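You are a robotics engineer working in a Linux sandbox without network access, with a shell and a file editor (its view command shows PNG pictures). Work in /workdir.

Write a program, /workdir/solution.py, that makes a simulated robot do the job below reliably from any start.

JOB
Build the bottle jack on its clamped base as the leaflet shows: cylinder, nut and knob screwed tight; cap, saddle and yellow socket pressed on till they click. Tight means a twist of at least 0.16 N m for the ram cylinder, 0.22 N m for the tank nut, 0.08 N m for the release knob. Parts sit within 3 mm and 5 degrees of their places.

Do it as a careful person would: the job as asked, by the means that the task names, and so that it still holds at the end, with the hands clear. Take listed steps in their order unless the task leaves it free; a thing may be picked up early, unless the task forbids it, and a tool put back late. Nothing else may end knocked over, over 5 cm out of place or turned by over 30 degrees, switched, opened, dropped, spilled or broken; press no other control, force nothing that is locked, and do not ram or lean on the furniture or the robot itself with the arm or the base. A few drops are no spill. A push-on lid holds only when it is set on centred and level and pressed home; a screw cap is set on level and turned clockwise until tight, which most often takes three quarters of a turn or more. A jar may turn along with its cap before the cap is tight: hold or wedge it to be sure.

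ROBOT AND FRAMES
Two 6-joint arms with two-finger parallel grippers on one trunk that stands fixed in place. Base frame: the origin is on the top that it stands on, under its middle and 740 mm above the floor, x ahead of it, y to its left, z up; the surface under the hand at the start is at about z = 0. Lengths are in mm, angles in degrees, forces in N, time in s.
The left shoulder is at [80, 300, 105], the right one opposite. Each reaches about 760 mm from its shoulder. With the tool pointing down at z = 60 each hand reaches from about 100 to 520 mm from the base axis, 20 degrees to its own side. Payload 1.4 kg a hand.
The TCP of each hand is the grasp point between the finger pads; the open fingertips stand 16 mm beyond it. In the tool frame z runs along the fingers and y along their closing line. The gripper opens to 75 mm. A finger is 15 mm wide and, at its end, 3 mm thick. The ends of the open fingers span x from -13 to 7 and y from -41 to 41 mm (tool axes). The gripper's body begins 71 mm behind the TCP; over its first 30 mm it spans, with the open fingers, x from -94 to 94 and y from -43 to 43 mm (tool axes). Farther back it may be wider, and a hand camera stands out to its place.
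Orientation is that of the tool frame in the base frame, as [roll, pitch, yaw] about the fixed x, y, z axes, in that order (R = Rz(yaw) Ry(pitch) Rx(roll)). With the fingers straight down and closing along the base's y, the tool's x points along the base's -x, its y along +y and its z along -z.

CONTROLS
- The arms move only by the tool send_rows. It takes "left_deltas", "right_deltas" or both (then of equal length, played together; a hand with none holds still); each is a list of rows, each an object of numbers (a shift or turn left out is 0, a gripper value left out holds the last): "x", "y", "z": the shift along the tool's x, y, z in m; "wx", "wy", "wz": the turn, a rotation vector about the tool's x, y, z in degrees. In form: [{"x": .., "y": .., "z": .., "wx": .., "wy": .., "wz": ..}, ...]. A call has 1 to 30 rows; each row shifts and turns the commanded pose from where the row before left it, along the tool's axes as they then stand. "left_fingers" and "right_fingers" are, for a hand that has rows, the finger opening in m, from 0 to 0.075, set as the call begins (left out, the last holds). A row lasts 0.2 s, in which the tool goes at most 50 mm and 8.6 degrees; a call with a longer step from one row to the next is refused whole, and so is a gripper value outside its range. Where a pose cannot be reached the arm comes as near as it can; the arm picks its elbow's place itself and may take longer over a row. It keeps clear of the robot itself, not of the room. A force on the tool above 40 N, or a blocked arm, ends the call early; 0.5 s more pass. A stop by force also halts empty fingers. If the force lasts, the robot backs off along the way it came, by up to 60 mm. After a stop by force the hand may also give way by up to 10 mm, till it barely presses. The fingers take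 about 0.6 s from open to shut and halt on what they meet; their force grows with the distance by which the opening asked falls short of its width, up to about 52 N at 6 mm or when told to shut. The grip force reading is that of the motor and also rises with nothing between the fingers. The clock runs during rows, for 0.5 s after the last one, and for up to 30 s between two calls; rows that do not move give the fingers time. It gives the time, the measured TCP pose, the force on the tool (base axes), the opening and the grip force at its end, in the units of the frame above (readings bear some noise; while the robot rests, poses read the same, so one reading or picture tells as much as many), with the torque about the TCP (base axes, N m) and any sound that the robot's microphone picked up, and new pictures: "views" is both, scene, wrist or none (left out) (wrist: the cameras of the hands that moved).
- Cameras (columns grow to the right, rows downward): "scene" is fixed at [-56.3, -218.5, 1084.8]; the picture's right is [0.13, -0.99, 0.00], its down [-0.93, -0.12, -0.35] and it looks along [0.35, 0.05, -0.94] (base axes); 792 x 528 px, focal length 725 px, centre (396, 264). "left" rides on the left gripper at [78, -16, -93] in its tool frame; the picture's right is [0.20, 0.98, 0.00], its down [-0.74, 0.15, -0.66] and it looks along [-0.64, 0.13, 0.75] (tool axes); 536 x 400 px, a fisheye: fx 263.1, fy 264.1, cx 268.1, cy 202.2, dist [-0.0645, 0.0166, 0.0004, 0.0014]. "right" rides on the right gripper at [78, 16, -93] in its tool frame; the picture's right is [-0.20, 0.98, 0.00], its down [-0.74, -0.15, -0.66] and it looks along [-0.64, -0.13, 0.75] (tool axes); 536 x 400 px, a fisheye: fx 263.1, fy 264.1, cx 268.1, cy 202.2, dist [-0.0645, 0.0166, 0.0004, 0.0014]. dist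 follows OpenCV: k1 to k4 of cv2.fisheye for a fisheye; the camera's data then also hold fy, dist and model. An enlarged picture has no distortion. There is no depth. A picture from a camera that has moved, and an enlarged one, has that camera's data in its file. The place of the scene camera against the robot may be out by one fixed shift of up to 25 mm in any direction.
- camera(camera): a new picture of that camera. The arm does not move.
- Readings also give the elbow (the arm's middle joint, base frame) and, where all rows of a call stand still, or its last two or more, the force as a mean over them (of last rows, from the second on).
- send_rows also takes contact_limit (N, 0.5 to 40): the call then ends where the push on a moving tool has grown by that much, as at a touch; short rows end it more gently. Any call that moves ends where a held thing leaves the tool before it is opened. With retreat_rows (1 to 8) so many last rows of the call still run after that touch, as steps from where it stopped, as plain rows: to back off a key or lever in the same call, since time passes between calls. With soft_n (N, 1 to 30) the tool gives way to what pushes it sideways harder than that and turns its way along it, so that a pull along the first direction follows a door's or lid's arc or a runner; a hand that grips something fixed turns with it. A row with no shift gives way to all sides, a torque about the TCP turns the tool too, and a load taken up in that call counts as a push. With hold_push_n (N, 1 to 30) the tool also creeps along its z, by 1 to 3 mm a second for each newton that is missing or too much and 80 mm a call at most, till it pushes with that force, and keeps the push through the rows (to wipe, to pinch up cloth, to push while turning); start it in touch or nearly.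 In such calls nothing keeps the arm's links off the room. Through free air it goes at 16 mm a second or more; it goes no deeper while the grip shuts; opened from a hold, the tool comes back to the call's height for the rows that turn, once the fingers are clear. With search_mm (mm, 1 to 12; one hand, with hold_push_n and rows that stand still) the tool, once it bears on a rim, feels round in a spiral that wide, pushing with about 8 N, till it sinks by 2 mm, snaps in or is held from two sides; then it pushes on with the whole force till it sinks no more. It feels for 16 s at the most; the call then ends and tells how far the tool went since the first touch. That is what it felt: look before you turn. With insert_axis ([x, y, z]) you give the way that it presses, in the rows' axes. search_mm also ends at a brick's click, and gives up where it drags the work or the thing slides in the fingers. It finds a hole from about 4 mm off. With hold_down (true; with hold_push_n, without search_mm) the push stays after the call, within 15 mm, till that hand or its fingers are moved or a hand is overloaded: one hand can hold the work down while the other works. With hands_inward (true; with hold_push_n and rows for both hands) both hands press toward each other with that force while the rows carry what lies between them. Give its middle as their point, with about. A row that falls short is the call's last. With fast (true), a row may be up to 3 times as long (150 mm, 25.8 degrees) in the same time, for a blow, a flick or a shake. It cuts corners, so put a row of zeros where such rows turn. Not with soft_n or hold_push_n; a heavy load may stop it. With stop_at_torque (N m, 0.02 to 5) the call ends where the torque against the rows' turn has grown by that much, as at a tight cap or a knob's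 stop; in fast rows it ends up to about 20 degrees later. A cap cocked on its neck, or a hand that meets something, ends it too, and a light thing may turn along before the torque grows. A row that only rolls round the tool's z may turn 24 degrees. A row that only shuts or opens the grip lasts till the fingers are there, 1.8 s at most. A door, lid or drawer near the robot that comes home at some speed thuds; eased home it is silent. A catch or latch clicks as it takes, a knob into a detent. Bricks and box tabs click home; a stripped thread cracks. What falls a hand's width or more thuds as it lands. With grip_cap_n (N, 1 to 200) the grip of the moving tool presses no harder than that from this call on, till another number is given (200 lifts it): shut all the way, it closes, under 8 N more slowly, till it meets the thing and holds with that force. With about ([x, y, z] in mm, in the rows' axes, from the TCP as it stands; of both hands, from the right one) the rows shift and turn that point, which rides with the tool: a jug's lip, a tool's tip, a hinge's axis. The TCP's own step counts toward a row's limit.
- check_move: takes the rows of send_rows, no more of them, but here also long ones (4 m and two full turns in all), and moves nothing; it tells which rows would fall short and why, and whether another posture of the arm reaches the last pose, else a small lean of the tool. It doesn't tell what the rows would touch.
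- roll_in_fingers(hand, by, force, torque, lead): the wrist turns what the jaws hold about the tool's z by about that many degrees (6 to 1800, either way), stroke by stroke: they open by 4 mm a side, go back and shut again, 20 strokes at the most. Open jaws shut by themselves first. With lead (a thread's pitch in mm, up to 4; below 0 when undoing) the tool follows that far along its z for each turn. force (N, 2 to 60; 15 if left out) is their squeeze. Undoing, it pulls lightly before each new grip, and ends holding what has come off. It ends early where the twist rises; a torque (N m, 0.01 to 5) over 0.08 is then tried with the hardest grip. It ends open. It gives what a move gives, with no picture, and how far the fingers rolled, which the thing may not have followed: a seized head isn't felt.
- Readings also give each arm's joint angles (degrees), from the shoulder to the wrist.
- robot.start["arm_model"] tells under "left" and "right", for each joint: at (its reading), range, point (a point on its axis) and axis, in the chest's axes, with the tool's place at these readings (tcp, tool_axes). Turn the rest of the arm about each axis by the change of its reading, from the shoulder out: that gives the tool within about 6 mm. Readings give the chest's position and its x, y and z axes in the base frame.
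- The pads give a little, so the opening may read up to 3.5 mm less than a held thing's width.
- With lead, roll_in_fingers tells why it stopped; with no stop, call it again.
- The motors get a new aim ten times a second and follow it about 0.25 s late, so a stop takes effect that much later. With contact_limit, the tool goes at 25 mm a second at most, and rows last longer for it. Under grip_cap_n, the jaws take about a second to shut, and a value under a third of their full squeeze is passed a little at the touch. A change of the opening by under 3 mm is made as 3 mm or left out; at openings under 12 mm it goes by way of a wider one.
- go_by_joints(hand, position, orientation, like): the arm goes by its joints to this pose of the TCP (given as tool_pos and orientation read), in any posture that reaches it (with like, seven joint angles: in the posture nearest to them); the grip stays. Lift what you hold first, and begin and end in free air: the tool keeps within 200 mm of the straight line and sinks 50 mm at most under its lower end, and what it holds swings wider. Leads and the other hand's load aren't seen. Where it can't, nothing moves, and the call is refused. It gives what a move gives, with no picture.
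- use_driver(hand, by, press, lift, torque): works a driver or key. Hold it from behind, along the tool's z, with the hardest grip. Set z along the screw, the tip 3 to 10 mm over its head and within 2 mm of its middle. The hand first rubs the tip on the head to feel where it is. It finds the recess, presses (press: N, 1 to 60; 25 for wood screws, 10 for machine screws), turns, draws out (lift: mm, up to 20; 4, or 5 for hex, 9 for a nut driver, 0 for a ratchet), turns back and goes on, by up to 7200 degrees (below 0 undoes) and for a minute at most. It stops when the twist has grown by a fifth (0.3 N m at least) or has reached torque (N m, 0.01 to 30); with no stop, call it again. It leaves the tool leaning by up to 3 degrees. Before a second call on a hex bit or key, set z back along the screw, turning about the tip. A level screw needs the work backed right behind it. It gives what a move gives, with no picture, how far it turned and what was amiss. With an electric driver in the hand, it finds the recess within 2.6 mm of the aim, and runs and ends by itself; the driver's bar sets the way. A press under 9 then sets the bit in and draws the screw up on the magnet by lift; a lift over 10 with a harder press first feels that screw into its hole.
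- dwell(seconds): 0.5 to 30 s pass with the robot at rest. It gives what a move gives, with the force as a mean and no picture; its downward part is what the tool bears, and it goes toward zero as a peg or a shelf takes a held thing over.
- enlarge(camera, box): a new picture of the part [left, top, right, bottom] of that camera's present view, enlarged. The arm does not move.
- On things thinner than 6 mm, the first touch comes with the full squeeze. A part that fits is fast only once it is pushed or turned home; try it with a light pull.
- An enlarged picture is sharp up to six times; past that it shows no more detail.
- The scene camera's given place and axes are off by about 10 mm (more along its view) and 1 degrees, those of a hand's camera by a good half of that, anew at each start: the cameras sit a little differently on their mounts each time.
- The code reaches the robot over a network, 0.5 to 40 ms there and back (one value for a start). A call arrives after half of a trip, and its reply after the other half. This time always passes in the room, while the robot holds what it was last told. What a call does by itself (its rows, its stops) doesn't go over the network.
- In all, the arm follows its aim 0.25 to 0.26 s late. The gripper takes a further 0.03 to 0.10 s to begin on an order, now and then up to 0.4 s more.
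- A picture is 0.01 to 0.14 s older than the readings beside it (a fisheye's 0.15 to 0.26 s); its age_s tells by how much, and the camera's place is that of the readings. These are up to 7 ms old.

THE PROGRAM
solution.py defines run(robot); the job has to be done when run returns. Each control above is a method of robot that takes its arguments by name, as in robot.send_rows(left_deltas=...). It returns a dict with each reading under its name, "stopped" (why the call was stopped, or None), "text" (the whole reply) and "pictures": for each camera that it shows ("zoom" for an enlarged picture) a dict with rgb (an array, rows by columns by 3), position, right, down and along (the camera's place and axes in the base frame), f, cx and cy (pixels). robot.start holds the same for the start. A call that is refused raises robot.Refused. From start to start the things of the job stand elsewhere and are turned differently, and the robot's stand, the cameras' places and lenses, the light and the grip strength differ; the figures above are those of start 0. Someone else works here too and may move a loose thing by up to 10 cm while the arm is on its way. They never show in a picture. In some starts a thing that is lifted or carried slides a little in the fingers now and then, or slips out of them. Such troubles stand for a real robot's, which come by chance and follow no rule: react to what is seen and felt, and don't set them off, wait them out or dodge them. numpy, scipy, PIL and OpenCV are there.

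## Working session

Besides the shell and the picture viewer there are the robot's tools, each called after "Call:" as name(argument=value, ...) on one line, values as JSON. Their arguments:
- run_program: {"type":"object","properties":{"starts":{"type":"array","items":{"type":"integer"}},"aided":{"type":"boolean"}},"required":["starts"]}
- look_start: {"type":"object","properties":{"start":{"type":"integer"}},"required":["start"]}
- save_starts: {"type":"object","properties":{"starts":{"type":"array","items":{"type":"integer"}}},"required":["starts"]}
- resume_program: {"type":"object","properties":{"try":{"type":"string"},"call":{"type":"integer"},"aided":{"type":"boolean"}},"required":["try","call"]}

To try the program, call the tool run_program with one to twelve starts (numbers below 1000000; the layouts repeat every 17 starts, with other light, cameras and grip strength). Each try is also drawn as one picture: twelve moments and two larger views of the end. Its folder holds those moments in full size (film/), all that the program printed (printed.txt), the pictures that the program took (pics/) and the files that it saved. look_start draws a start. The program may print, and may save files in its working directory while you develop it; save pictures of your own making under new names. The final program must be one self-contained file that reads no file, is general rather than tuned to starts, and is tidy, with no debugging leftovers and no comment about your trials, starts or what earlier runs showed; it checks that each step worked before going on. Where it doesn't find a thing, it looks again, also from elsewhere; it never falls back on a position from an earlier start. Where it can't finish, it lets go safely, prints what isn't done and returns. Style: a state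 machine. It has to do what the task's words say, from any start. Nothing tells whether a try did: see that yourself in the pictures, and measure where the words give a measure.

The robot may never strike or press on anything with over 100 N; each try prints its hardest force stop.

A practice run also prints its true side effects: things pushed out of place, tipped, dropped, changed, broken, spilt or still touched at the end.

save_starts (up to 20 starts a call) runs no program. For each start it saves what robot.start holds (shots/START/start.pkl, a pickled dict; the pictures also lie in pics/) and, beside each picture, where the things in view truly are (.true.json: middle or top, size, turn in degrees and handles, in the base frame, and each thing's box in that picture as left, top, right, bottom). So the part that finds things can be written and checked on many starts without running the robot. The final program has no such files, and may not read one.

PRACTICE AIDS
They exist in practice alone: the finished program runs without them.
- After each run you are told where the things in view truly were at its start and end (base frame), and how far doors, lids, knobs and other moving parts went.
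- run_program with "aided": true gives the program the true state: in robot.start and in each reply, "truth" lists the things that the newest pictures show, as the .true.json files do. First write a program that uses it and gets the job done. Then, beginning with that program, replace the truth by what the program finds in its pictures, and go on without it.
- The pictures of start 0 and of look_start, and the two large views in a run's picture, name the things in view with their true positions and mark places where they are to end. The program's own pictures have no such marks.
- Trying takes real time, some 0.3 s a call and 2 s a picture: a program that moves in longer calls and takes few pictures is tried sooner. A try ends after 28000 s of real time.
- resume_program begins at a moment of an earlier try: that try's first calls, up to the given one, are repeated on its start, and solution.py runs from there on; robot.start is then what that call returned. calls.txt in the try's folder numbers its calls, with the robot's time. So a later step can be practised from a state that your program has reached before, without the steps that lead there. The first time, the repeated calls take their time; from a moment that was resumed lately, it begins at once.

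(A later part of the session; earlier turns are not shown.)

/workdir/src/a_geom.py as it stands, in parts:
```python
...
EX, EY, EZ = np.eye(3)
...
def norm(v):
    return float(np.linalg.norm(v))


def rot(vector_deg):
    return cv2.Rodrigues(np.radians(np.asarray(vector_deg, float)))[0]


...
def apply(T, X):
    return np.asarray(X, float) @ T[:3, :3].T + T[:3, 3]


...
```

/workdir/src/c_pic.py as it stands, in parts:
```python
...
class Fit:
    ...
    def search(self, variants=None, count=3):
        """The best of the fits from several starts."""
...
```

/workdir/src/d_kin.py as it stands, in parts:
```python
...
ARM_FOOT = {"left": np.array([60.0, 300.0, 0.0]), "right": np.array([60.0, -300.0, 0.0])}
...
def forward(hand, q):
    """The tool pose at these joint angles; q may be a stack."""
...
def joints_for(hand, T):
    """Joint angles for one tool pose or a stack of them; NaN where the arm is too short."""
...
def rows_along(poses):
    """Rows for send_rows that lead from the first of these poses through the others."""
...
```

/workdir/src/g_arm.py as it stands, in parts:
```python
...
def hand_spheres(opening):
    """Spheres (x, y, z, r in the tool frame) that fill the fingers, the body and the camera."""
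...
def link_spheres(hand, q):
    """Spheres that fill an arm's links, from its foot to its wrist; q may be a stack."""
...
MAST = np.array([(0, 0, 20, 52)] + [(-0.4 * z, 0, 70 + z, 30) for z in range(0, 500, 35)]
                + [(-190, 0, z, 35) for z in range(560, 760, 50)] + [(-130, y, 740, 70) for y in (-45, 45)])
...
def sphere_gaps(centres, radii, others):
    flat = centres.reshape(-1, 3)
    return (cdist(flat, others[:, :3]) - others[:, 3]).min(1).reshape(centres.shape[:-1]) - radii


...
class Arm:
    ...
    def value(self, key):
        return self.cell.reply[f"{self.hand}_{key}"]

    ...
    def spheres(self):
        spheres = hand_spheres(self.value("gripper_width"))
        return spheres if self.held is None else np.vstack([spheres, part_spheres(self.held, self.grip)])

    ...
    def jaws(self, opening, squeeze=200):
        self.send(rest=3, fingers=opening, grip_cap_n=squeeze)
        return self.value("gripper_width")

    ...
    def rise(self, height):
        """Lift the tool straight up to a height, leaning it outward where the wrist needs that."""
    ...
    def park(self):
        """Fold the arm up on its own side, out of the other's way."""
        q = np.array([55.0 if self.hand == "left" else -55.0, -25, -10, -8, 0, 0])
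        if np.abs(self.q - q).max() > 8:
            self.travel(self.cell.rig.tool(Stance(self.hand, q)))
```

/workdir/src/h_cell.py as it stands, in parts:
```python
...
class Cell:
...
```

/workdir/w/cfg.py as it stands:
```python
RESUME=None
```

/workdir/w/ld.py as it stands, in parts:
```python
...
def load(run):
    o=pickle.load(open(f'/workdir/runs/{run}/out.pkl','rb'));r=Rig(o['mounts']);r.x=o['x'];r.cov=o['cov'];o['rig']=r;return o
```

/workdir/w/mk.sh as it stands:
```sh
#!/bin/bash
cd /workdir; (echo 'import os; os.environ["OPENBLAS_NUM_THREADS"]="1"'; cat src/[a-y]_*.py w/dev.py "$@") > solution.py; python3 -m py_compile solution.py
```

View /workdir/w/t.png

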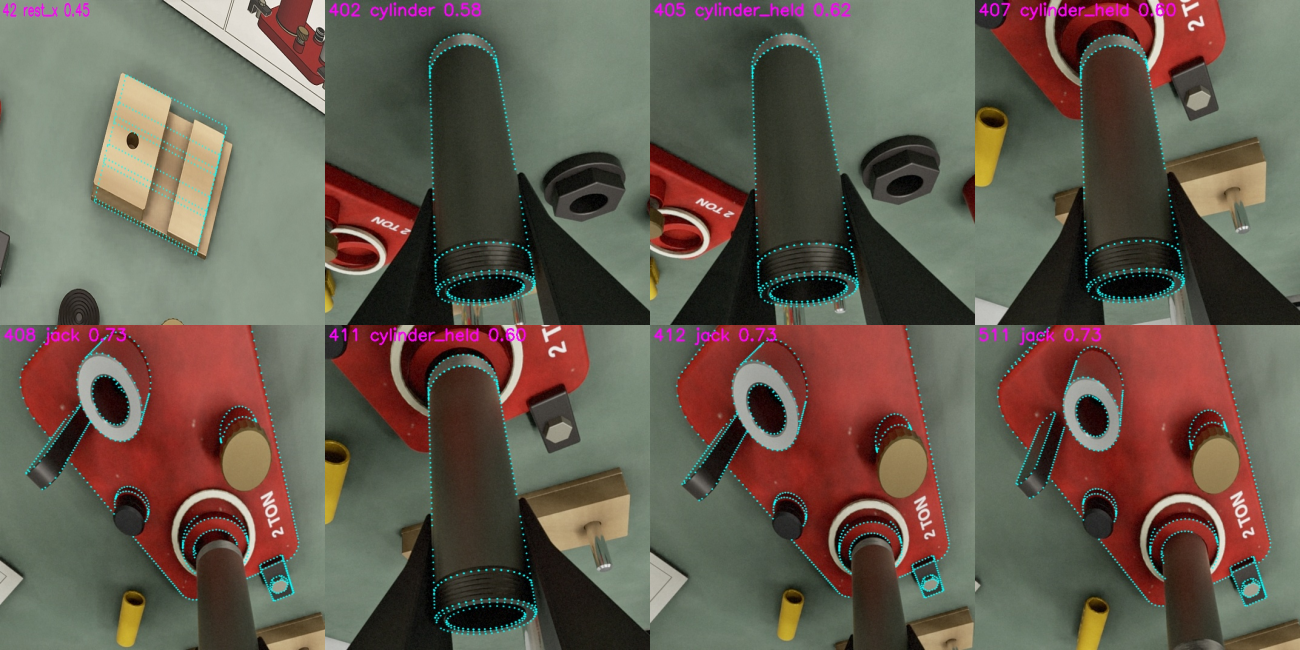

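```bash
cd /workdir/w; ../w/lg 026_start108 562 590 | cut -c1-190 | head -34; echo; ../w/lg 026_start114 845 895 | cut -c1-190 | head -60
```

```text
562 sight left ram 0.72 0.02 0.83 [-0.78 -0.21 0.01 -0.03 -0. 0.02]
563 > l 5 1036.8 [-123.2 -95.1 141.2] tilt [7.5 27.8] F [-0.4 -0.4 1.] L [0.1 0.3 -1.9] Tz 0.03 w 39.4 0.1
564 > l 3 1037.9 [-123.6 -94. 138.9] tilt [7.4 27.8] F [-0.2 -0.5 1.2] L [-0.4 0.3 -2.3] Tz -0.01 w 39.4 0.1
565 > l 3 cap=50 fingers=0.0 1039.4 [-123.4 -94. 139.] tilt [7.5 27.8] F [0.5 0.2 1.2] L [-0.2 1.1 -2.4] Tz -0.03 w 23.6 44.9
566 sight left ram 0.6 0.01 0.76 [-0.17 0.21 0.11 0.02 0.01 0.02]
567 > l 5 1041.1 [-123.3 -90.6 6.7] tilt [0.1 -0.] F [-0.3 0.6 -4.3] L [9.9 -4.3 11.8] Tz -0.01 w 23.6 45.1
568 > l 4 1042.5 [-123.2 -92.2 11.3] tilt [0.2 0.2] F [-1. 1.1 -6.5] L [10.3 -4.4 14.] Tz -0.03 w 23.6 45.3
569 > l 4 1043.8 [-122.9 -91.1 19.6] tilt [0.3 0.4] F [-1.4 0.3 -6.1] L [9.6 -4.9 14.7] Tz 0.01 w 23.6 45.1
570 > l 4 1045.4 [-115.9 -76.2 39.1] tilt [-1. -2.5] F [-1. -0.2 -2.9] L [1.1 -1.3 2.7] Tz -0.04 w 0.0 0.0 stopped in row 4 (left hand): the held thing left the tool; the commanded pose is n
570 SETBACK take stopped in row 4 (left hand): the held thing left the tool; the commanded pose is now the measured one
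570 STATE recover ram
571 > r 0 seconds=1 1046.9 [549.9 -195.8 324.9] tilt [30. 23.4] F [0.1 0.2 -0.2] L [1.4 0.4 -0.6] Tz 0.01 w 68.2 0.2
571 STATE locate ram
572 STATE seek ram
573 wide scene
574 sight scene ram 0.71 0.18 0.76 [0.34 0.46 0.1 0.01 0.07 -0.]
574 found ram [276.94 208.83 6.] -90.18
574 STATE locate ram
576 > l 9 1049.9 [-146.3 -129.3 213.1] tilt [10.2 13.3] F [-1.6 -0.5 -2.4] L [0.2 -0.9 -0.3] Tz -0.04 w 0.0 0.0
577 examine left ram [235.7 232.29 11.7] [(0.54, 0.01, 0.31, 90), (0.33, 0.22, 0.69, 90), (0.24, 0.3, 0.85, 90), (0.33, 0.04, 0.43, 90), (0.32, -0.03, 0.48, 90)]
577 locate ram left [(0.76, [277.0, 208.0, 6.0], 0), (0.45, [236.0, 232.0, 12.0], 90), (0.38, [283.0, 251.0, 12.0], 90), (0.37, [409.0, 203.0, 12.0], 90)]
578 > l 12 1054.3 [-377.4 -196. 322.7] tilt [-31. 22.2] F [1. -0.8 -1.7] L [-1. 3.2 2.2] Tz 0.03 w 0.0 0.0
579 > r 30 1060.8 [-9.8 -52.1 270.4] tilt [-40.9 8.1] F [-2.5 -5.9 -4.] L [-32.5 38.2 -87.1] Tz 0.0 w 68.2 0.1
580 > r 8 1063.0 [-44.6 -85.2 188.1] tilt [-35.7 0.4] F [0.4 0.5 1.1] L [1.2 1.7 -4.9] Tz 0.0 w 68.2 0.0
581 examine right ram [265.26 234.87 12.19] [(0.54, 0.21, 0.56, 90), (0.43, 0.07, 0.44, 90), (0.18, 0.05, 0.47, 90), (0.1, 0.15, 0.32, 90), (0.16, -0.0, 0.16, 90)]
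581 locate ram right [(0.76, [277.0, 210.0, 6.0], 0), (0.51, [237.0, 238.0, 12.0], 90), (0.42, [283.0, 251.0, 12.0], 90), (0.31, [208.0, 356.0, 12.0], 90)]
581 STATE plan ram
581 PLAN ram -1.79 [('left', 30, np.float64(132.0), [367.0, 85.0, 18.0], 0)]
581 STATE take ram
582 > r 30 1072.8 [529.8 -107.9 318.] tilt [18.4 34.2] F [1.4 0.4 0.2] L [-87.1 -20.9 6.4] Tz 0.03 w 68.2 0.0
583 > r 8 1074.9 [549.8 -194.2 325.1] tilt [30.2 23.2] F [1.8 0.7 -0.2] L [0.3 0.7 -1.4] Tz -0.02 w 68.2 0.1
584 > l 3 cap=200 fingers=0.04 1076.2 [-377.7 -195.8 323.7] tilt [-31.1 22.3] F [-0.1 -0.3 -1.5] L [-0.9 1.9 0.6] Tz -0.01 w 40.0 0.0
585 > l 18 1080.4 [-132. -112. 174.6] tilt [7.3 27.8] F [1.2 0.6 1.5] L [-1.1 -0.3 -2.] Tz -0.01 w 40.0 0.0
586 sight left ram 0.7 0.06 0.84 [0.14 -1.55 0.66 0.02 0.02 0.01]

845 > r 3 1377.4 [-183.8 -98.3 61.6] tilt [-17.2 8.9] F [0.8 2.5 0.5] L [-0.6 -0.9 2.9] Tz -0.07 w 27.8 0.1
846 > r 3 1378.5 [-183.4 -98.5 61.8] tilt [-17.1 8.9] F [-0.4 0.5 -1.1] L [-0.6 -0.7 4.8] Tz 0.01 w 27.8 0.1
847 > r 3 1379.6 [-182.5 -98.7 63.2] tilt [-16.9 8.9] F [-0.2 -1.1 -1.1] L [-0.1 0.2 5.4] Tz 0.01 w 27.8 0.1
848 > r 3 1380.8 [-184. -98.6 65.7] tilt [-17.1 9.] F [-0.4 -2.6 -0.8] L [0. -0.2 3.3] Tz 0.0 w 27.8 0.1
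849 > r 3 cap=35 fingers=0.0 1382.5 [-183.8 -98.8 67.1] tilt [-17.2 9.1] F [0. -0.3 0.1] L [0.2 -0. 1.9] Tz 0.04 w 10.8 33.8
850 sight right plunger 0.32 -0.0 0.45 [0.87 -0.07 0.09 -0.7 -0.9 -0.06]
851 > r 3 1383.7 [-187. -97.8 7.4] tilt [-0.1 0.] F [-1.1 -4.4 -1.8] L [0.7 0.1 0.6] Tz -0.01 w 10.8 33.4
852 > r 3 1384.8 [-185.2 -98.9 9.9] tilt [-0.4 0.2] F [-0.3 -0.5 -2.4] L [0.9 0.9 3.7] Tz 0.0 w 10.8 33.5
853 > r 4 1386.4 [-187.2 -96.5 24.1] tilt [0.2 -0.1] F [-0.9 -1.7 -1.1] L [-0.4 0.6 -0.7] Tz -0.04 w 0.0 41.2 stopped in row 4 (right hand): the held thing left the tool; the commanded pose 
853 SETBACK take stopped in row 4 (right hand): the held thing left the tool; the commanded pose is now the measured one
853 STATE recover plunger
854 > r 0 seconds=1 1387.9 [-186.9 -96.1 24.2] tilt [0.2 -0.2] F [-0.5 -0.7 -0.1] L [0.6 -0.1 -0.1] Tz -0.03 w 0.0 41.4
854 STATE locate plunger
855 STATE seek plunger
856 wide scene
858 examine scene plunger [1.56 60.02 5.68] [(0.15, 0.42, 0.91, 90), (0.14, 0.42, 0.91, 90), (0.18, 0.18, 1.0, 90), (0.16, -0.03, 0.96, 90)]
859 > r 16 1392.9 [-46.7 -87.8 234.1] tilt [-33.1 -3.9] F [1.8 1.4 1.5] L [-0.2 -0.4 2.] Tz 0.01 w 0.0 42.3
860 wide right
861 sight right plunger 0.8 -0.03 0.7 [0.27 1.25 0.06 -0.01 -0.07 0.01]
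861 found plunger [214.16 124.75 6.] -71.46
861 STATE locate plunger
863 > r 9 1395.9 [-140.3 -82.6 118.4] tilt [-25.9 -4.9] F [-0.1 -0.2 -0.] L [1.6 1.5 -2.1] Tz 0.0 w 0.0 42.0
864 examine right plunger [211.13 83.6 5.96] [(0.19, 0.2, 0.61, 90), (0.19, 0.09, 0.46, 90), (0.0, 0.0, 0.0, 90), (0.0, -0.01, 0.0, 90)]
864 locate plunger right [(0.7, [214.0, 125.0, 6.0], 0), (0.45, [259.0, 107.0, 6.0], 90), (0.45, [275.0, 130.0, 6.0], 90), (0.26, [211.0, 84.0, 6.0], 90)]
865 > r 30 1403.2 [399.9 -149.4 325.8] tilt [31.1 22.6] F [1.5 -0.5 2.5] L [-0.4 -0.7 -1.7] Tz 0.0 w 0.0 41.8
866 > r 2 1404.1 [399.9 -149.6 325.8] tilt [31.1 22.5] F [0.5 -0.5 1.] L [-0.5 -0.9 -1.7] Tz -0.02 w 0.0 41.3
867 > l 17 1408.0 [-265.2 -80.6 90.9] tilt [43.3 -11.2] F [-1.1 -0. 0.6] L [-0.3 -0.1 1.3] Tz -0.03 w 40.0 0.1
868 examine left plunger [198.87 70.82 5.93] [(0.56, 0.28, 0.48, 90), (0.56, 0.27, 0.48, 90), (0.43, 0.21, 0.46, 90), (0.42, 0.21, 0.46, 90), (0.56, -0.1, 0.68, 0)]
868 locate plunger left [(0.66, [212.0, 123.0, 6.0], 0), (0.46, [180.0, 128.0, 6.0], 90), (0.45, [275.0, 130.0, 6.0], 90), (0.45, [261.0, 97.0, 6.0], 90)]
868 STATE plan plunger
868 PLAN plunger -1.75 [('right', 20, np.float64(58.0), [315.0, -153.0, 24.0], 0)]
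868 STATE take plunger
869 > l 17 1416.4 [-525.4 -137.4 315.6] tilt [-28.4 22.3] F [0.8 -0.6 -1.6] L [-1.6 -0.8 0.4] Tz -0.02 w 40.0 0.2
870 > r 3 cap=200 fingers=0.028 1417.8 [399.9 -149.6 325.6] tilt [31.1 22.5] F [-0. 0.1 -0.4] L [-0.4 -0.6 -1.] Tz 0.02 w 28.1 0.1
871 > r 29 1424.1 [-172.1 -102. 97.3] tilt [-19.5 4.6] F [1. 1.1 1.5] L [-0.1 -1. -0.9] Tz 0.01 w 28.1 0.2
872 sight right plunger 0.72 0.13 0.7 [2.71 0.89 0.21 -0. 0. -0.01]
873 > r 5 1425.8 [-177.9 -100. 80.7] tilt [-19.3 4.3] F [-0.2 -0.3 0.8] L [0.9 0.5 -2.3] Tz -0.03 w 28.1 0.0
874 sight right plunger 0.75 0.11 0.69 [-0.04 -0.37 0.01 -0.01 0. -0.01]
875 > r 4 1427.2 [-182.8 -98.2 66.1] tilt [-18.8 4.1] F [0. 0.3 1.] L [1. 0.4 -1.6] Tz 0.02 w 28.1 0.2
876 > r 3 1428.3 [-183.4 -97.8 64.8] tilt [-18.9 4.3] F [0.4 0.4 1.1] L [1.1 0.6 -2.6] Tz -0.04 w 28.1 0.0
877 > r 3 cap=35 fingers=0.0 1430.2 [-184. -97.9 63.2] tilt [-19.1 4.2] F [-0.8 -1.2 0.2] L [0.4 0.3 -1.1] Tz -0.03 w 10.8 34.0
878 sight right plunger 0.52 0.06 0.37 [-0.09 0.36 0.11 -0.03 0.14 0.02]
879 > r 3 1431.4 [-186.5 -97.2 6.4] tilt [-0.1 0.2] F [-0.8 -1.9 -0.6] L [0.7 1. 1.8] Tz 0.0 w 10.8 34.6
880 > r 4 1432.7 [-186.8 -97. 11.9] tilt [-0.3 0.2] F [-1.4 -4. -2.5] L [0.7 0.5 3.1] Tz 0.0 w 10.8 34.2
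881 > r 4 1434.0 [-186.6 -97.1 18.9] tilt [-0.4 0.3] F [-0.8 -2.4 -2.2] L [0.2 0.6 4.1] Tz -0.02 w 10.8 33.8
882 > r 4 1435.4 [-187.3 -97. 27.5] tilt [-0.3 0.2] F [-1. -3.4 -2.1] L [-0. 0. 3.4] Tz 0.01 w 10.8 34.5
883 > r 4 1437.2 [-187.5 -96.6 33.] tilt [-0.3 0.1] F [0.6 2.1 -0.2] L [-0.2 -0.9 4.] Tz -0.01 w 0.0 18.1 stopped in row 4 (right hand): the held thing left the tool; the commanded pose is n
883 SETBACK take stopped in row 4 (right hand): the held thing left the tool; the commanded pose is now the measured one
883 STATE recover plunger
884 > r 0 seconds=1 1438.7 [-187.8 -96.6 33.1] tilt [-0.2 0.1] F [0.1 -0.4 -0.3] L [0.2 -0.2 -0.2] Tz 0.01 w 0.0 18.8
884 STATE locate plunger
885 STATE seek plunger
886 wide scene
887 examine scene plunger [-51.39 33.52 6.24] [(0.18, 0.39, 0.91, 90), (0.17, 0.39, 0.91, 90), (0.18, 0.26, 1.0, 90), (0.16, 0.23, 1.0, 90)]
888 > r 16 1443.3 [-93.2 -150.6 238.8] tilt [-12.7 31.2] F [-0.5 2.5 1.] L [-0.6 -1.3 1.] Tz 0.0 w 0.0 18.0
889 wide right
890 sight right plunger 0.82 -0.05 0.7 [0.83 0.97 0.09 0.02 0.03 -0.]
890 found plunger [214.72 124.49 6.] -71.46
890 STATE locate plunger
892 > r 9 1446.4 [-172.1 -116.9 129.8] tilt [-13.5 10.8] F [0. 0.2 0.4] L [1.8 1.6 -3.3] Tz 0.01 w 0.0 18.3
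```

```bash
cd /workdir; grep -hE "examine \w+ (rest|stand|rack)" runs/02[2-6]*/log.txt | sed -E 's/^\[[0-9|]+\] examine //; s/\[ *[-0-9.]+ +[-0-9.]+ +[-0-9.]+ *\]//' | awk '{print $2,$3,$4,$5}' | tr -d '[(,' | sort | awk '{printf "%s %s/%s/%s  ", ($1!=p?"\n"$1":":""), $2,$3,$4; p=$1}'
```

```text
rack: 0.22/0.56/1.0   0.22/0.6/1.0   0.74/0.86/1.0   0.75/0.84/0.91   0.76/0.69/0.85   0.77/0.68/0.81   0.79/0.88/1.0   0.79/0.91/1.0   0.8/0.9/1.0   0.81/0.85/1.0   0.81/0.9/1.0   0.81/0.91/1.0   0.81/0.91/1.0   0.82/0.56/1.0   0.82/0.77/0.9   0.82/0.79/0.97   0.82/0.88/1.0   0.82/0.91/1.0   0.84/0.72/0.77   0.85/0.72/0.78   0.85/0.93/1.0   0.88/0.65/0.81   0.88/0.67/0.82   0.89/0.86/0.99  
rest: 0.21/0.38/0.82   0.23/0.73/1.0   0.28/0.56/1.0   0.29/0.71/1.0   0.3/0.67/0.82   0.31/0.55/0.75   0.37/0.51/1.0   0.4/0.71/1.0   0.44/0.57/0.62   0.45/0.7/1.0   0.57/0.88/1.0   0.68/0.89/1.0   0.69/0.81/1.0   0.69/0.95/1.0   0.69/0.95/1.0   0.71/0.86/1.0   0.71/0.95/1.0   0.71/0.95/1.0   0.72/0.93/1.0   0.72/0.96/1.0   0.73/0.84/0.87   0.73/0.95/1.0   0.73/0.95/1.0   0.74/0.93/1.0   0.74/0.94/1.0   0.74/0.95/1.0   0.75/0.85/1.0   0.77/0.93/0.97   0.77/0.95/1.0   0.81/0.83/0.91  
stand: 0.26/0.6/1.0   0.27/0.59/1.0   0.29/0.58/0.93   0.38/0.6/0.67   0.38/0.72/1.0   0.79/0.96/1.0   0.8/0.4/0.65   0.8/0.95/1.0   0.81/0.94/1.0   0.82/0.7/0.69   0.82/0.89/0.97   0.83/0.8/0.88   0.83/0.84/0.95   0.83/0.86/1.0   0.83/0.94/1.0   0.83/0.95/1.0   0.83/0.96/1.0   0.83/0.96/1.0   0.84/0.95/1.0   0.84/0.96/1.0   0.85/0.58/0.59   0.87/0.72/0.72   0.87/0.9/1.0   0.87/0.91/1.0   0.87/0.95/1.0   0.87/0.96/1.0  
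```

```bash
cd /workdir; cat > w/exp8.py <<'E'
def run(robot):
    cell=Cell(robot);arm=cell.arms['right'];rng=np.random.default_rng(1);out=[]
    for a in cell.arms.values(): a.rise(300)
    for a in cell.arms.values(): a.park()
    sp=hand_spheres(75)
    while len(out)<700:
        q=np.r_[rng.uniform(-90,40),rng.uniform(-85,60),rng.uniform(-30,83),rng.uniform(-170,-4),rng.uniform(-70,70),rng.uniform(-115,115)]
        T=forward('right',q);L=link_spheres('right',q)[0];C=apply(T,sp[:,:3])
        G=cdist(C,L[:7,:3])-L[:7,3]-sp[:,3:]
        if T[2,2]>-.2 or (C[:,2]-sp[:,3]).min()<0 or not -5<G.min()<60 or np.abs(joints_for('right',T)-q).max()>.1: continue
        try: r=robot.check_move(right_deltas=rows_along([arm.aim,T]))
        except robot.Refused as e: r={'text':'REF '+str(e)}
        out.append((q,r['text']))
    pickle.dump(out,open('out.pkl','wb'))
E
w/mk.sh w/cfg.py w/exp8.py
```

```text
(no output)
```

Call:
run_program(starts=[0], aided=true)

```text
start 0: the program ran to its end; ended at 38 s after 704 calls; force stops 0; side effects: none; picture: runs/027_start0/film.png
truly, at the start (base frame, mm): tank seal middle [282.0, -246.0, 14.0], turned -81.0 degrees; jack ram middle [345.0, 170.0, 77.0], turned -59.0 degrees; oil tank middle [410.0, 345.0, 50.0], turned -23.0 degrees; pump plunger middle [295.0, 140.0, 36.0], turned -59.0 degrees; overload valve cap middle [285.0, -39.0, 8.0], turned 4.0 degrees; release knob middle [260.0, -119.0, 17.0], turned 131.0 degrees; ram cylinder middle [442.0, -23.0, 56.0], turned 68.0 degrees; tank nut middle [113.0, 35.0, 12.0], turned -74.0 degrees; jack saddle middle [210.0, -67.0, 8.0], turned 104.0 degrees; handle socket middle [484.0, 89.0, 16.0], turned -169.0 degrees; valve stand middle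 [430.0, -200.0, 11.0], turned -90.0 degrees; tube rack middle [351.0, 174.0, 13.0], turned -59.0 degrees; seal rest middle [282.0, -246.0, 6.0], turned -81.0 degrees; leaflet middle [599.0, -386.0, 133.0], turned -84.0 degrees
truly, at the end (base frame, mm): tank seal middle [282.0, -246.0, 14.0], turned -81.0 degrees; jack ram middle [345.0, 170.0, 77.0], turned -59.0 degrees; oil tank middle [410.0, 345.0, 50.0], turned -23.0 degrees; pump plunger middle [295.0, 140.0, 36.0], turned -59.0 degrees; overload valve cap middle [285.0, -39.0, 8.0], turned 4.0 degrees; release knob middle [260.0, -119.0, 17.0], turned 131.0 degrees; ram cylinder middle [442.0, -23.0, 56.0], turned 68.0 degrees; tank nut middle [113.0, 35.0, 12.0], turned -74.0 degrees; jack saddle middle [210.0, -67.0, 8.0], turned 104.0 degrees; handle socket middle [484.0, 89.0, 16.0], turned -169.0 degrees; seal rest middle [282.0, -246.0, 6.0], turned -81.0 degrees; tube rack middle [351.0, 174.0, 13.0], turned -59.0 degrees
```

```bash
cd /workdir/w; cat > a10.py <<'E'
from lib import *
out=pickle.load(open('../runs/027_start0/out.pkl','rb'))
C=collections.Counter(re.sub(r'[-\d.]+','#',t) for q,t in out)
for t,n in C.most_common(8): print(n,t[:330])
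E
python3 a10.py
```

```text
413 every row is in reach
150 right hand would fall short: row # (row #: joint # at its end (# is at the shoulder); short by # mm and # degrees; another posture of the arm reaches the last pose)
64 right hand would fall short: row # (row #: the arm would meet the robot's body; short by # mm and # degrees; no clear posture reaches the last pose from here; it does with the tool turned by [#, #, #] degrees about the base axes)
26 right hand would fall short: row # (row #: joint # at its end (# is at the shoulder); short by # mm and # degrees; no clear posture reaches the last pose from here; it does with the tool turned by [#, #, #] degrees about the base axes)
26 right hand would fall short: row # (row #: the arm would meet the robot's body; short by # mm and # degrees; another posture of the arm reaches the last pose)
13 right hand would fall short: row # (row #: the arm would meet the robot's body; short by # mm and # degrees; no clear posture reaches the last pose from here)
6 right hand would fall short: row # (row #: joint # at its end (# is at the shoulder); short by # mm and # degrees; no clear posture reaches the last pose from here)
1 right hand would fall short: row # (row #: joint #, # at its end (# is at the shoulder); short by # mm and # degrees; another posture of the arm reaches the last pose)
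```

```bash
cd /workdir/w; cat >> a10.py <<'E'
sp=hand_spheres(75);rows=[]
for q,t in out:
    ok='every row' in t;bad='no clear posture' in t and 'body' in t
    if not(ok or bad): continue
    T=forward('right',q);L=link_spheres('right',q)[0];C=apply(T,sp[:,:3]);G=cdist(C,L[:7,:3])-L[:7,3]-sp[:,3:]
    m=sphere_gaps(np.vstack([C,L[4:,:3]]),np.r_[sp[:,3],L[4:,3]],MAST).min()
    i,j=np.unravel_index(G.argmin(),G.shape)
    rows.append((G.min(),bad,i,j,m,*q))
R=np.array(rows)
for lo in range(-5,60,5):
    s=(R[:,0]>lo)&(R[:,0]<=lo+5)&(R[:,4]>60);print(lo,s.sum(),int(R[s,1].sum()))
print(R[(R[:,1]>0)&(R[:,0]>8)].round().astype(int))
E
python3 a10.py | tail -n +9
```

```text
-5 22 18
0 26 21
5 21 9
10 31 4
15 35 3
20 29 2
25 34 2
30 32 3
35 28 0
40 39 1
45 28 0
50 46 1
55 58 0
[[  12    1   60    1  183  -16  -74   74  -38    5   77]
 [  18    1   20    1  189  -26  -27   64  -38  -25  111]
 [  20    1   62    0   59  -48  -70   82  -71   -8   20]
 [  17    1   63    1   87  -82  -49   73  -67  -48  -25]
 [  31    1   38    1  268  -86   -4   47  -16  -36 -103]
 [  27    1   17    1  143  -84  -34   60  -36   21   77]
 [  22    1   39    1   48  -60  -59   70  -39   11  -79]
 [  14    1   20    1  235    1  -75   71  -37  -15  105]
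 [  52    1   62    1  229  -54  -12   72 -101  -57   34]
 [  29    1   18    1  287  -40    6   51  -23  -26   60]
 [   9    1   38    1  112  -44  -43   58  -26   31  -38]
 [  22    1   20    1  213   -8  -28   70  -31  -56   73]
 [  30    1   38    1  245  -67   -9   60  -35   28  -59]
 [  13    1   20    1  114  -33  -62   64  -10  -61   47]
 [  21    1   62    1  239    3  -62   79  -69  -35   33]
 [  17    1   46    1   53  -66  -55   72  -37   23  -70]
 [  38    1   61    1   23  -74  -67   74  -58   54   56]
 [   9    1   17    1   62  -47  -81   63  -24   39   96]
 [  23    1   45    1   46  -54  -64   70  -41  -21   55]
 [  44    1   45    1  140  -44  -35   69  -48  -39   47]
 [  16    1   38    1  215  -59  -15   49  -15  -31 -104]
 [  30    1   17    1  135  -48  -35   64  -42  -17   57]
 [  38    1   62    1   56  -68  -54   73  -53   30   57]
 [  15    1   41    0  199  -79  -20   66  -35   37  -83]]
```

```bash
cd /workdir/w; cat > a11.py <<'E'
from lib import *
from scipy.optimize import minimize
out=pickle.load(open('../runs/027_start0/out.pkl','rb'))
Q=[];Y=[]
for q,t in out:
    ok='every row' in t;bad='no clear posture' in t and 'body' in t
    if ok or bad: Q.append(q);Y.append(bad)
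Q=np.array(Q+[[74,-31,54,-27,0,44]]);Y=np.array(Y+[True]);T=forward('right',Q);F=ARM_FOOT['right']
def loss(g): return np.logaddexp(0,np.where(Y,g,-g)/3).sum()
def gap(p):
    C=T[:,:3,3]+T[:,:3,:3]@p[:3]-F
    return np.linalg.norm(np.maximum(np.abs(C-(p[3],0,p[4]))-np.abs(p[5:8]),0),axis=1)-p[8]
best=None
for s in range(30):
    rng=np.random.default_rng(s)
    r=minimize(lambda p:loss(gap(p)),np.r_[-44,0,rng.uniform(-120,0),0,rng.uniform(0,100),rng.uniform(0,60,3),80],method='Powell')
    if best is None or r.fun<best.fun: best=r
g=gap(best.x);print(best.fun,best.x.round(),'bad with gap',np.sort(g[Y])[::-1][:12].round(),'ok with gap',np.sort(g[~Y])[:12].round())
sp=hand_spheres(75)
for q,Tq,gg in zip(Q[Y],T[Y],g[Y]):
    if gg>3: print(q.round(),(Tq[:3,3]-F).round(),(apply(Tq,(-44,0,-85))-F).round(),gg.round())
E
python3 a11.py
```

```text
283.3227517574608 [  3.   4. -77. -22.  55.  30.  28.  15. 124.] bad with gap [50. 49. 44. 42. 35. 29. 27. 23. 22. 22. 21. 20.] ok with gap [-25. -23. -23. -22. -20. -20. -17. -12. -12. -11. -11. -10.]
[-83. -72.  62. -51. -48.  20.] [-116. -148.  168.] [ -46. -119.  227.] 13.0
[-26. -27.  64. -38. -25. 111.] [  89. -162.   31.] [106. -89.  91.] 20.0
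[-35. -29.  63. -59. -54.   9.] [  48. -205.   80.] [ 107. -158.  138.] 11.0
[-39. -28.  49. -33. -54. -16.] [  33. -191.  122.] [  94. -160.  189.] 27.0
[ -86.   -4.   47.  -16.  -36. -103.] [ -53. -129.   31.] [ -36. -162.  119.] 6.0
[-12. -45.  72. -64.  64.  -5.] [161. 119.  92.] [158.  40. 146.] 4.0
[-45. -17.  45. -25. -55. -33.] [  12. -185.  107.] [  80. -175.  174.] 21.0
[  1. -75.  71. -37. -15. 105.] [160. -83.  92.] [105. -20. 138.] 9.0
[ 26. -38.  66. -61. -44.   3.] [203. -34.  66.] [181.  23. 140.] 23.0
[ -54.  -12.   72. -101.  -57.   34.] [   1. -258.   49.] [  75. -216.   93.] 44.0
[-40.   6.  51. -23. -26.  60.] [   7. -147.   38.] [  93. -125.   75.] 4.0
[-44. -43.  58. -26.  31. -38.] [144.  13.  87.] [114. -52. 151.] 8.0
[-67.  -9.  60. -35.  28. -59.] [143. -54.  24.] [  90. -116.   73.] 4.0
[ 37. -66.  56.  -8. -41.  95.] [139. -73. 155.] [ 74. -11. 187.] 42.0
[-33. -62.  64. -10. -61.  47.] [ -69. -147.  150.] [  3. -86. 167.] 6.0
[-20. -37.  57. -45. -62. -17.] [  87. -181.  124.] [ 126. -122.  188.] 22.0
[ 14. -62.  71. -18. -57.  89.] [  97. -144.  124.] [ 72. -52. 132.] 6.0
[ -7. -74.  66. -62. -16.  14.] [194. -81. 153.] [139. -40. 220.] 35.0
[-63. -29.  50. -28.  57.  55.] [173. -73. 111.] [ 133. -110.  190.] 22.0
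[ 23. -84.  67. -32. -12. 115.] [176.  -5. 131.] [ 89.  20. 164.] 29.0
[-48. -67.  80. -46. -54. 113.] [ -40. -194.  105.] [  14. -115.  109.] 5.0
[-58.   5.  43. -14.  53.  59.] [155. -42.  69.] [ 150. -121.  123.] 6.0
[-55. -73.  67. -53.  63.  32.] [188. -27. 147.] [117. -39. 210.] 16.0
[ 26. -59.  43. -21. -56. -28.] [137. -74. 195.] [104. -24. 270.] 50.0
[-23. -46.  73. -70.  64. -14.] [189.  86. 101.] [168.   7. 151.] 17.0
[-26. -21.  42. -12. -68. -19.] [  35. -184.  179.] [ 110. -139.  218.] 49.0
[-71. -21.  48. -33.  33.  30.] [ 120. -124.   66.] [ 103. -160.  152.] 11.0
[-79. -20.  66. -35.  37. -83.] [152. -74.  41.] [  70. -104.   80.] 6.0
```

```bash
cd /workdir; cat > w/exp8.py <<'E'
def run(robot):
    cell=Cell(robot);arm=cell.arms['right'];rng=np.random.default_rng(1);out=[]
    for a in cell.arms.values(): a.rise(300)
    for a in cell.arms.values(): a.park()
    while len(out)<900:
        if len(out)==600: arm.jaws(30)
        sp=arm.spheres()
        q=np.r_[rng.uniform(-70,-10),rng.uniform(-85,40),rng.uniform(20,83),rng.uniform(-130,-4),rng.uniform(-60,60),rng.uniform(-115,115)]
        T=forward('right',q);L=link_spheres('right',q)[0];C=apply(T,sp[:,:3])
        G=cdist(C,L[:7,:3])-L[:7,3]-sp[:,3:]
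        if T[2,2]>-.2 or (C[:,2]-sp[:,3]).min()<0 or not -25<G.min()<10 or np.abs(joints_for('right',T)-q).max()>.1: continue
        a=q-(0,0,24,0,0,0)
        qs=np.vstack([np.linspace(arm.q,a,6)[1:],np.linspace(a,q,25)[1:]])
        try: r=robot.check_move(right_deltas=rows_along([arm.aim,*forward('right',qs)]))
        except robot.Refused as e: r={'text':'REF '+str(e)}
        out.append((qs,r['text'],arm.value('gripper_width')))
    pickle.dump(out,open('out.pkl','wb'))
E
w/mk.sh w/cfg.py w/exp8.py
```

```text
(no output)
```

Call:
run_program(starts=[0], aided=true)

```text
start 0: the program ran to its end; ended at 52 s after 907 calls; force stops 0; side effects: none; picture: runs/028_start0/film.png
truly, at the start (base frame, mm): tank seal middle [282.0, -246.0, 14.0], turned -81.0 degrees; jack ram middle [345.0, 170.0, 77.0], turned -59.0 degrees; oil tank middle [410.0, 345.0, 50.0], turned -23.0 degrees; pump plunger middle [295.0, 140.0, 36.0], turned -59.0 degrees; overload valve cap middle [285.0, -39.0, 8.0], turned 4.0 degrees; release knob middle [260.0, -119.0, 17.0], turned 131.0 degrees; ram cylinder middle [442.0, -23.0, 56.0], turned 68.0 degrees; tank nut middle [113.0, 35.0, 12.0], turned -74.0 degrees; jack saddle middle [210.0, -67.0, 8.0], turned 104.0 degrees; handle socket middle [484.0, 89.0, 16.0], turned -169.0 degrees; valve stand middle [430.0, -200.0, 11.0], turned -90.0 degrees; tube rack middle [351.0, 174.0, 13.0], turned -59.0 degrees; seal rest middle [282.0, -246.0, 6.0], turned -81.0 degrees; leaflet middle [599.0, -386.0, 133.0], turned -84.0 degrees
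truly, at the end (base frame, mm): tank seal middle [282.0, -246.0, 14.0], turned -81.0 degrees; jack ram middle [345.0, 170.0, 77.0], turned -59.0 degrees; oil tank middle [410.0, 345.0, 50.0], turned -23.0 degrees; pump plunger middle [295.0, 140.0, 36.0], turned -59.0 degrees; overload valve cap middle [285.0, -39.0, 8.0], turned 4.0 degrees; release knob middle [260.0, -119.0, 17.0], turned 131.0 degrees; ram cylinder middle [442.0, -23.0, 56.0], turned 68.0 degrees; tank nut middle [113.0, 35.0, 12.0], turned -74.0 degrees; jack saddle middle [210.0, -67.0, 8.0], turned 104.0 degrees; handle socket middle [484.0, 89.0, 16.0], turned -169.0 degrees; seal rest middle [282.0, -246.0, 6.0], turned -81.0 degrees; tube rack middle [351.0, 174.0, 13.0], turned -59.0 degrees
```

```bash
cd /workdir/w; cat > a11.py <<'E'
from lib import *
out=pickle.load(open('../runs/028_start0/out.pkl','rb'))
C=collections.Counter(re.sub(r'[-\d.]+','#',t)[:90] for q,t,w in out);print(C.most_common(4))
rows=[]
for qs,t,w in out:
    m=re.search(r"\(row (\d+): the arm would meet",t)
    if not m or int(m[1])<6: continue
    k=int(m[1])-1;q=(qs[k]+qs[k-1])/2;sp=hand_spheres(w)
    T=forward('right',q);L=link_spheres('right',q)[0];Cc=apply(T,sp[:,:3]);G=cdist(Cc,L[:7,:3])-L[:7,3]-sp[:,3:]
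    i,j=np.unravel_index(G.argmin(),G.shape);rows.append((G.min(),i,j,w,*q))
R=np.array(rows);print(len(R));np.save('selfc.npy',R)
for i in sorted(set(R[:,1])):
    s=R[:,1]==i;print(int(i),sp[int(i)],s.sum(),np.percentile(R[s,0],[0,50,90,100]).round(),collections.Counter(R[s,2].astype(int).tolist()).most_common(3))
E
python3 a11.py
```

```text
[('every row is in reach', 193), ("right hand would fall short: row #, #, # (row #: the arm would meet the robot's body; shor", 63), ("right hand would fall short: row #, # (row #: the arm would meet the robot's body; short b", 62), ("right hand would fall short: row #, #, #, #, #, # (row #: the arm would meet the robot's b", 61)]
681
0 [ 4.   16.45 14.3   1.8 ] 3 [ 2. 10. 10. 10.] [(1, 2), (0, 1)]
2 [ 3.5  16.95  8.    2.4 ] 1 [12. 12. 12. 12.] [(1, 1)]
6 [-6.   17.75  0.    3.1 ] 1 [10. 10. 10. 10.] [(1, 1)]
8 [  2.    18.75 -10.     4.1 ] 2 [ 6.  8. 10. 10.] [(1, 2)]
9 [-11.    18.75 -10.     4.1 ] 1 [14. 14. 14. 14.] [(1, 1)]
11 [  0.    20.95 -22.     6.3 ] 2 [ 6. 10. 13. 14.] [(1, 2)]
14 [ -2.    23.95 -36.     9.3 ] 5 [ 7. 12. 21. 26.] [(1, 5)]
16 [-47.    23.95 -36.     9.3 ] 4 [ 8. 10. 11. 11.] [(1, 4)]
17 [ -5.    26.95 -53.    14.  ] 39 [ 6. 14. 22. 27.] [(1, 39)]
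18 [-30.    26.95 -53.    14.  ] 6 [ 7. 11. 13. 14.] [(1, 6)]
19 [-56.    26.95 -53.    14.  ] 16 [ 5. 14. 25. 32.] [(1, 16)]
20 [-81.    26.95 -56.    14.  ] 41 [-1. 12. 18. 40.] [(1, 38), (2, 3)]
21 [  4.   -16.45  14.3    1.8 ] 8 [-1.  9. 15. 16.] [(1, 7), (0, 1)]
22 [ -4.   -16.45  14.3    1.8 ] 1 [1. 1. 1. 1.] [(0, 1)]
26 [  3.   -17.75   0.     3.1 ] 3 [ 8. 14. 37. 43.] [(1, 3)]
29 [  2.   -18.75 -10.     4.1 ] 2 [12. 12. 12. 12.] [(1, 2)]
30 [-11.   -18.75 -10.     4.1 ] 1 [7. 7. 7. 7.] [(1, 1)]
32 [  0.   -20.95 -22.     6.3 ] 2 [ 9. 10. 10. 10.] [(1, 2)]
35 [ -2.   -23.95 -36.     9.3 ] 1 [8. 8. 8. 8.] [(1, 1)]
36 [-24.   -23.95 -36.     9.3 ] 1 [14. 14. 14. 14.] [(1, 1)]
37 [-47.   -23.95 -36.     9.3 ] 3 [ 5. 11. 13. 14.] [(1, 3)]
38 [ -5.   -26.95 -53.    14.  ] 43 [ 5. 14. 18. 37.] [(1, 42), (2, 1)]
39 [-30.   -26.95 -53.    14.  ] 12 [11. 13. 20. 33.] [(1, 12)]
40 [-56.   -26.95 -53.    14.  ] 10 [ 1. 10. 20. 20.] [(1, 10)]
41 [-81.   -26.95 -56.    14.  ] 36 [ 2. 12. 15. 19.] [(1, 34), (2, 2)]
42 [ -8. -31. -73.  14.] 5 [ 5. 12. 13. 13.] [(1, 5)]
45 [ -8.  31. -73.  14.] 9 [ 3.  7. 11. 11.] [(1, 9)]
46 [-32. -31. -73.  14.] 2 [ 5. 10. 15. 16.] [(1, 2)]
49 [-32.  31. -73.  14.] 3 [ 2. 10. 20. 23.] [(1, 3)]
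50 [-56. -31. -73.  14.] 3 [-0.  8. 10. 10.] [(1, 3)]
53 [-56.  31. -73.  14.] 2 [13. 22. 28. 30.] [(1, 2)]
54 [-80. -31. -73.  14.] 19 [-1.  6. 10. 11.] [(1, 18), (0, 1)]
57 [-80.  31. -73.  14.] 21 [ 4. 11. 18. 27.] [(1, 21)]
58 [ -44.    0. -105.   31.] 1 [12. 12. 12. 12.] [(1, 1)]
59 [-82.   0. -93.  20.] 3 [4. 5. 5. 5.] [(1, 3)]
60 [ -44.    0. -140.   31.] 16 [ 8. 11. 23. 49.] [(1, 16)]
61 [ -44.    0. -172.   36.] 24 [ 4. 10. 26. 43.] [(1, 24)]
62 [  85.   16. -104.   21.] 206 [-11.   6.  13.  38.] [(1, 98), (2, 51), (3, 49)]
63 [  85.  -16. -104.   21.] 120 [-28.  -5.   8.  19.] [(1, 54), (3, 36), (2, 22)]
64 [  45.    0. -110.   16.] 2 [-2.  5. 10. 11.] [(1, 2)]
65 [  10.    0. -114.   14.] 1 [14. 14. 14. 14.] [(1, 1)]
```

```bash
cd /workdir/w; cat > a12.py <<'E'
from lib import *
R=np.load('selfc.npy');R=np.vstack([R,[24,17,1,34,74,-31,54,-27,0,44]])
for r in R[R[:,0]>20]:
    q=r[4:];sp=hand_spheres(r[3]);T=forward('right',q);C=apply(T,sp[:,:3])-ARM_FOOT['right']
    print(r[:4].round(),q.round(),'world',C[int(r[1])].round(),'link',(rot(-EZ*q[0])@C[int(r[1])]).round(),'low',(C[:,2]-sp[:,3]).min().round())
E
python3 a12.py
```

```text
[28. 61.  1. 75.] [-48. -59.  73. -46. -51.  88.] world [ 58. -59. 179.] link [ 83.   4. 179.] low 52.0
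[25. 17.  1. 75.] [-49. -28.  52. -27. -15.  48.] world [ 42. -86. 105.] link [ 92. -24. 105.] low 40.0
[21. 17.  1. 75.] [-13. -75.  59. -33.  -8.  53.] world [ 78. -35. 128.] link [ 83. -17. 128.] low 86.0
[20. 40.  1. 75.] [ -49.  -81.   61.  -31.   -9. -100.] world [ 38. -75. 129.] link [ 81. -20. 129.] low 95.0
[23. 61.  1. 75.] [-62. -66.  74. -44. -46. 112.] world [ 37. -62. 181.] link [ 72.   4. 181.] low 58.0
[27. 17.  1. 75.] [-60. -29.  61. -27. -48.  42.] world [-39. -86. 106.] link [ 55. -77. 106.] low 52.0
[32. 62.  4. 75.] [-40.  19.  49. -15. -49.  21.] world [  37. -121.  196.] link [106. -68. 196.] low 8.0
[20. 61.  1. 75.] [-16. -48.  77. -56. -55. 114.] world [ 95. -23. 150.] link [ 98.   5. 150.] low 39.0
[49. 60.  1. 75.] [-32. -27.  67. -41. -58.  71.] world [ 97. -85. 140.] link [127. -22. 140.] low 38.0
[21. 20.  1. 75.] [-64. -80.  65. -37. -18. 110.] world [ 23. -88. 112.] link [ 89. -17. 112.] low 98.0
[32. 19.  1. 75.] [-29. -40.  67. -31. -54.  64.] world [ 27. -97.  82.] link [ 71. -72.  82.] low 52.0
[20. 39.  1. 75.] [ -61.  -34.   49.  -15.  -22. -105.] world [ 25. -79. 131.] link [ 81. -17. 131.] low 56.0
[26. 14.  1. 75.] [-25.  -1.  43. -13. -19.  40.] world [ 62. -67. 105.] link [ 85. -34. 105.] low 52.0
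[22. 38.  1. 75.] [ -65.  -20.   48.  -11.  -39. -109.] world [  9. -90. 115.] link [ 86. -30. 115.] low 51.0
[30. 60.  1. 75.] [-31. -46.  71. -37. -58.  93.] world [ 71. -70. 155.] link [ 97. -22. 155.] low 58.0
[43. 61.  1. 75.] [-65. -50.  70. -46. -40.  76.] world [ 45. -88. 185.] link [ 99.   4. 185.] low 46.0
[25. 17.  1. 75.] [-42. -12.  49. -19. -32.  24.] world [ 41. -86. 106.] link [ 89. -36. 106.] low 54.0
[32. 62.  3. 75.] [-62.  12.  35. -15. -18.  19.] world [  14. -120.  188.] link [112. -45. 188.] low 35.0
[25. 17.  1. 75.] [-53. -31.  56. -29. -20.  60.] world [ 12. -95. 100.] link [ 83. -47. 100.] low 38.0
[26. 19.  1. 75.] [-49.  -7.  55. -11. -53.  35.] world [  0. -95.  92.] link [ 73. -62.  92.] low 58.0
[28. 61.  1. 30.] [-67. -53.  74. -50. -48.  99.] world [ 41. -84. 169.] link [ 93.   4. 169.] low 51.0
[37. 38.  1. 30.] [ -38.   -2.   48.   -8.  -43. -105.] world [ 50. -96.  96.] link [ 99. -44.  96.] low 24.0
[38. 62.  4. 30.] [-56.   8.  52. -14. -43.  28.] world [ -15. -114.  210.] link [ 86. -77. 210.] low 29.0
[23. 49.  1. 30.] [-23. -11.  62. -26. -37.  57.] world [ 52. -77.  86.] link [ 79. -50.  86.] low 24.0
[33. 39.  1. 30.] [ -54.  -21.   47.   -9.  -20. -114.] world [ 46. -90. 122.] link [ 99. -16. 122.] low 39.0
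[30. 53.  1. 30.] [-30.   0.  55. -20. -35.  59.] world [ 67. -75.  79.] link [ 96. -32.  79.] low 21.0
[27. 57.  1. 30.] [-55. -27.  61. -33. -29. 100.] world [ 40. -90.  82.] link [ 96. -20.  82.] low 36.0
[25. 19.  1. 30.] [-47.  -9.  53. -16. -24.  65.] world [ 43. -86.  83.] link [ 93. -27.  83.] low 43.0
[28. 38.  1. 30.] [ -24.   -2.   46.   -7.  -28. -106.] world [ 84. -53.  93.] link [ 99. -14.  93.] low 19.0
[21. 57.  1. 30.] [-27. -11.  61. -30. -39. 115.] world [ 51. -75.  80.] link [ 79. -43.  80.] low 18.0
[40. 20.  1. 30.] [-51.   7.  46. -14. -15.  88.] world [ 76. -81.  75.] link [110.   9.  75.] low 11.0
[43. 26.  1. 30.] [-32.  16.  38.  -4. -30. -69.] world [ 46. -88.  68.] link [ 86. -51.  68.] low 30.0
[24. 17.  1. 34.] [ 74. -31.  54. -27.   0.  44.] world [ 33.  92. 101.] link [ 98.  -6. 101.] low 32.0
```

```bash
cd /workdir; grep -c "out of reach" runs/02[2-6]*/log.txt | grep -v ":0"; grep -h "out of reach" runs/02[2-6]*/log.txt | grep -v "robot's body" | sed 's/.*out of reach//' | cut -c1-150 | head; cat runs/02[4-6]*/log.txt | grep "   > " | sed -E 's/.* w [0-9.]+ [-0-9.]+ ?//' | sed -E 's/[-0-9.]+/#/g' | sort | uniq -c | sort -rn | cut -c1-220 | head -20
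```

```text
runs/026_start116/log.txt:64
  11054 
     64 right hand out of reach, approached as far as the arm can: row # (row #: the arm would meet the robot's body; short by # mm and 
     30 heard: snap
      6 stopped in row # (left hand): the held thing left the tool; the commanded pose is now the measured one
      3 stopped in row # (right hand): the held thing left the tool; the commanded pose is now the measured one
```

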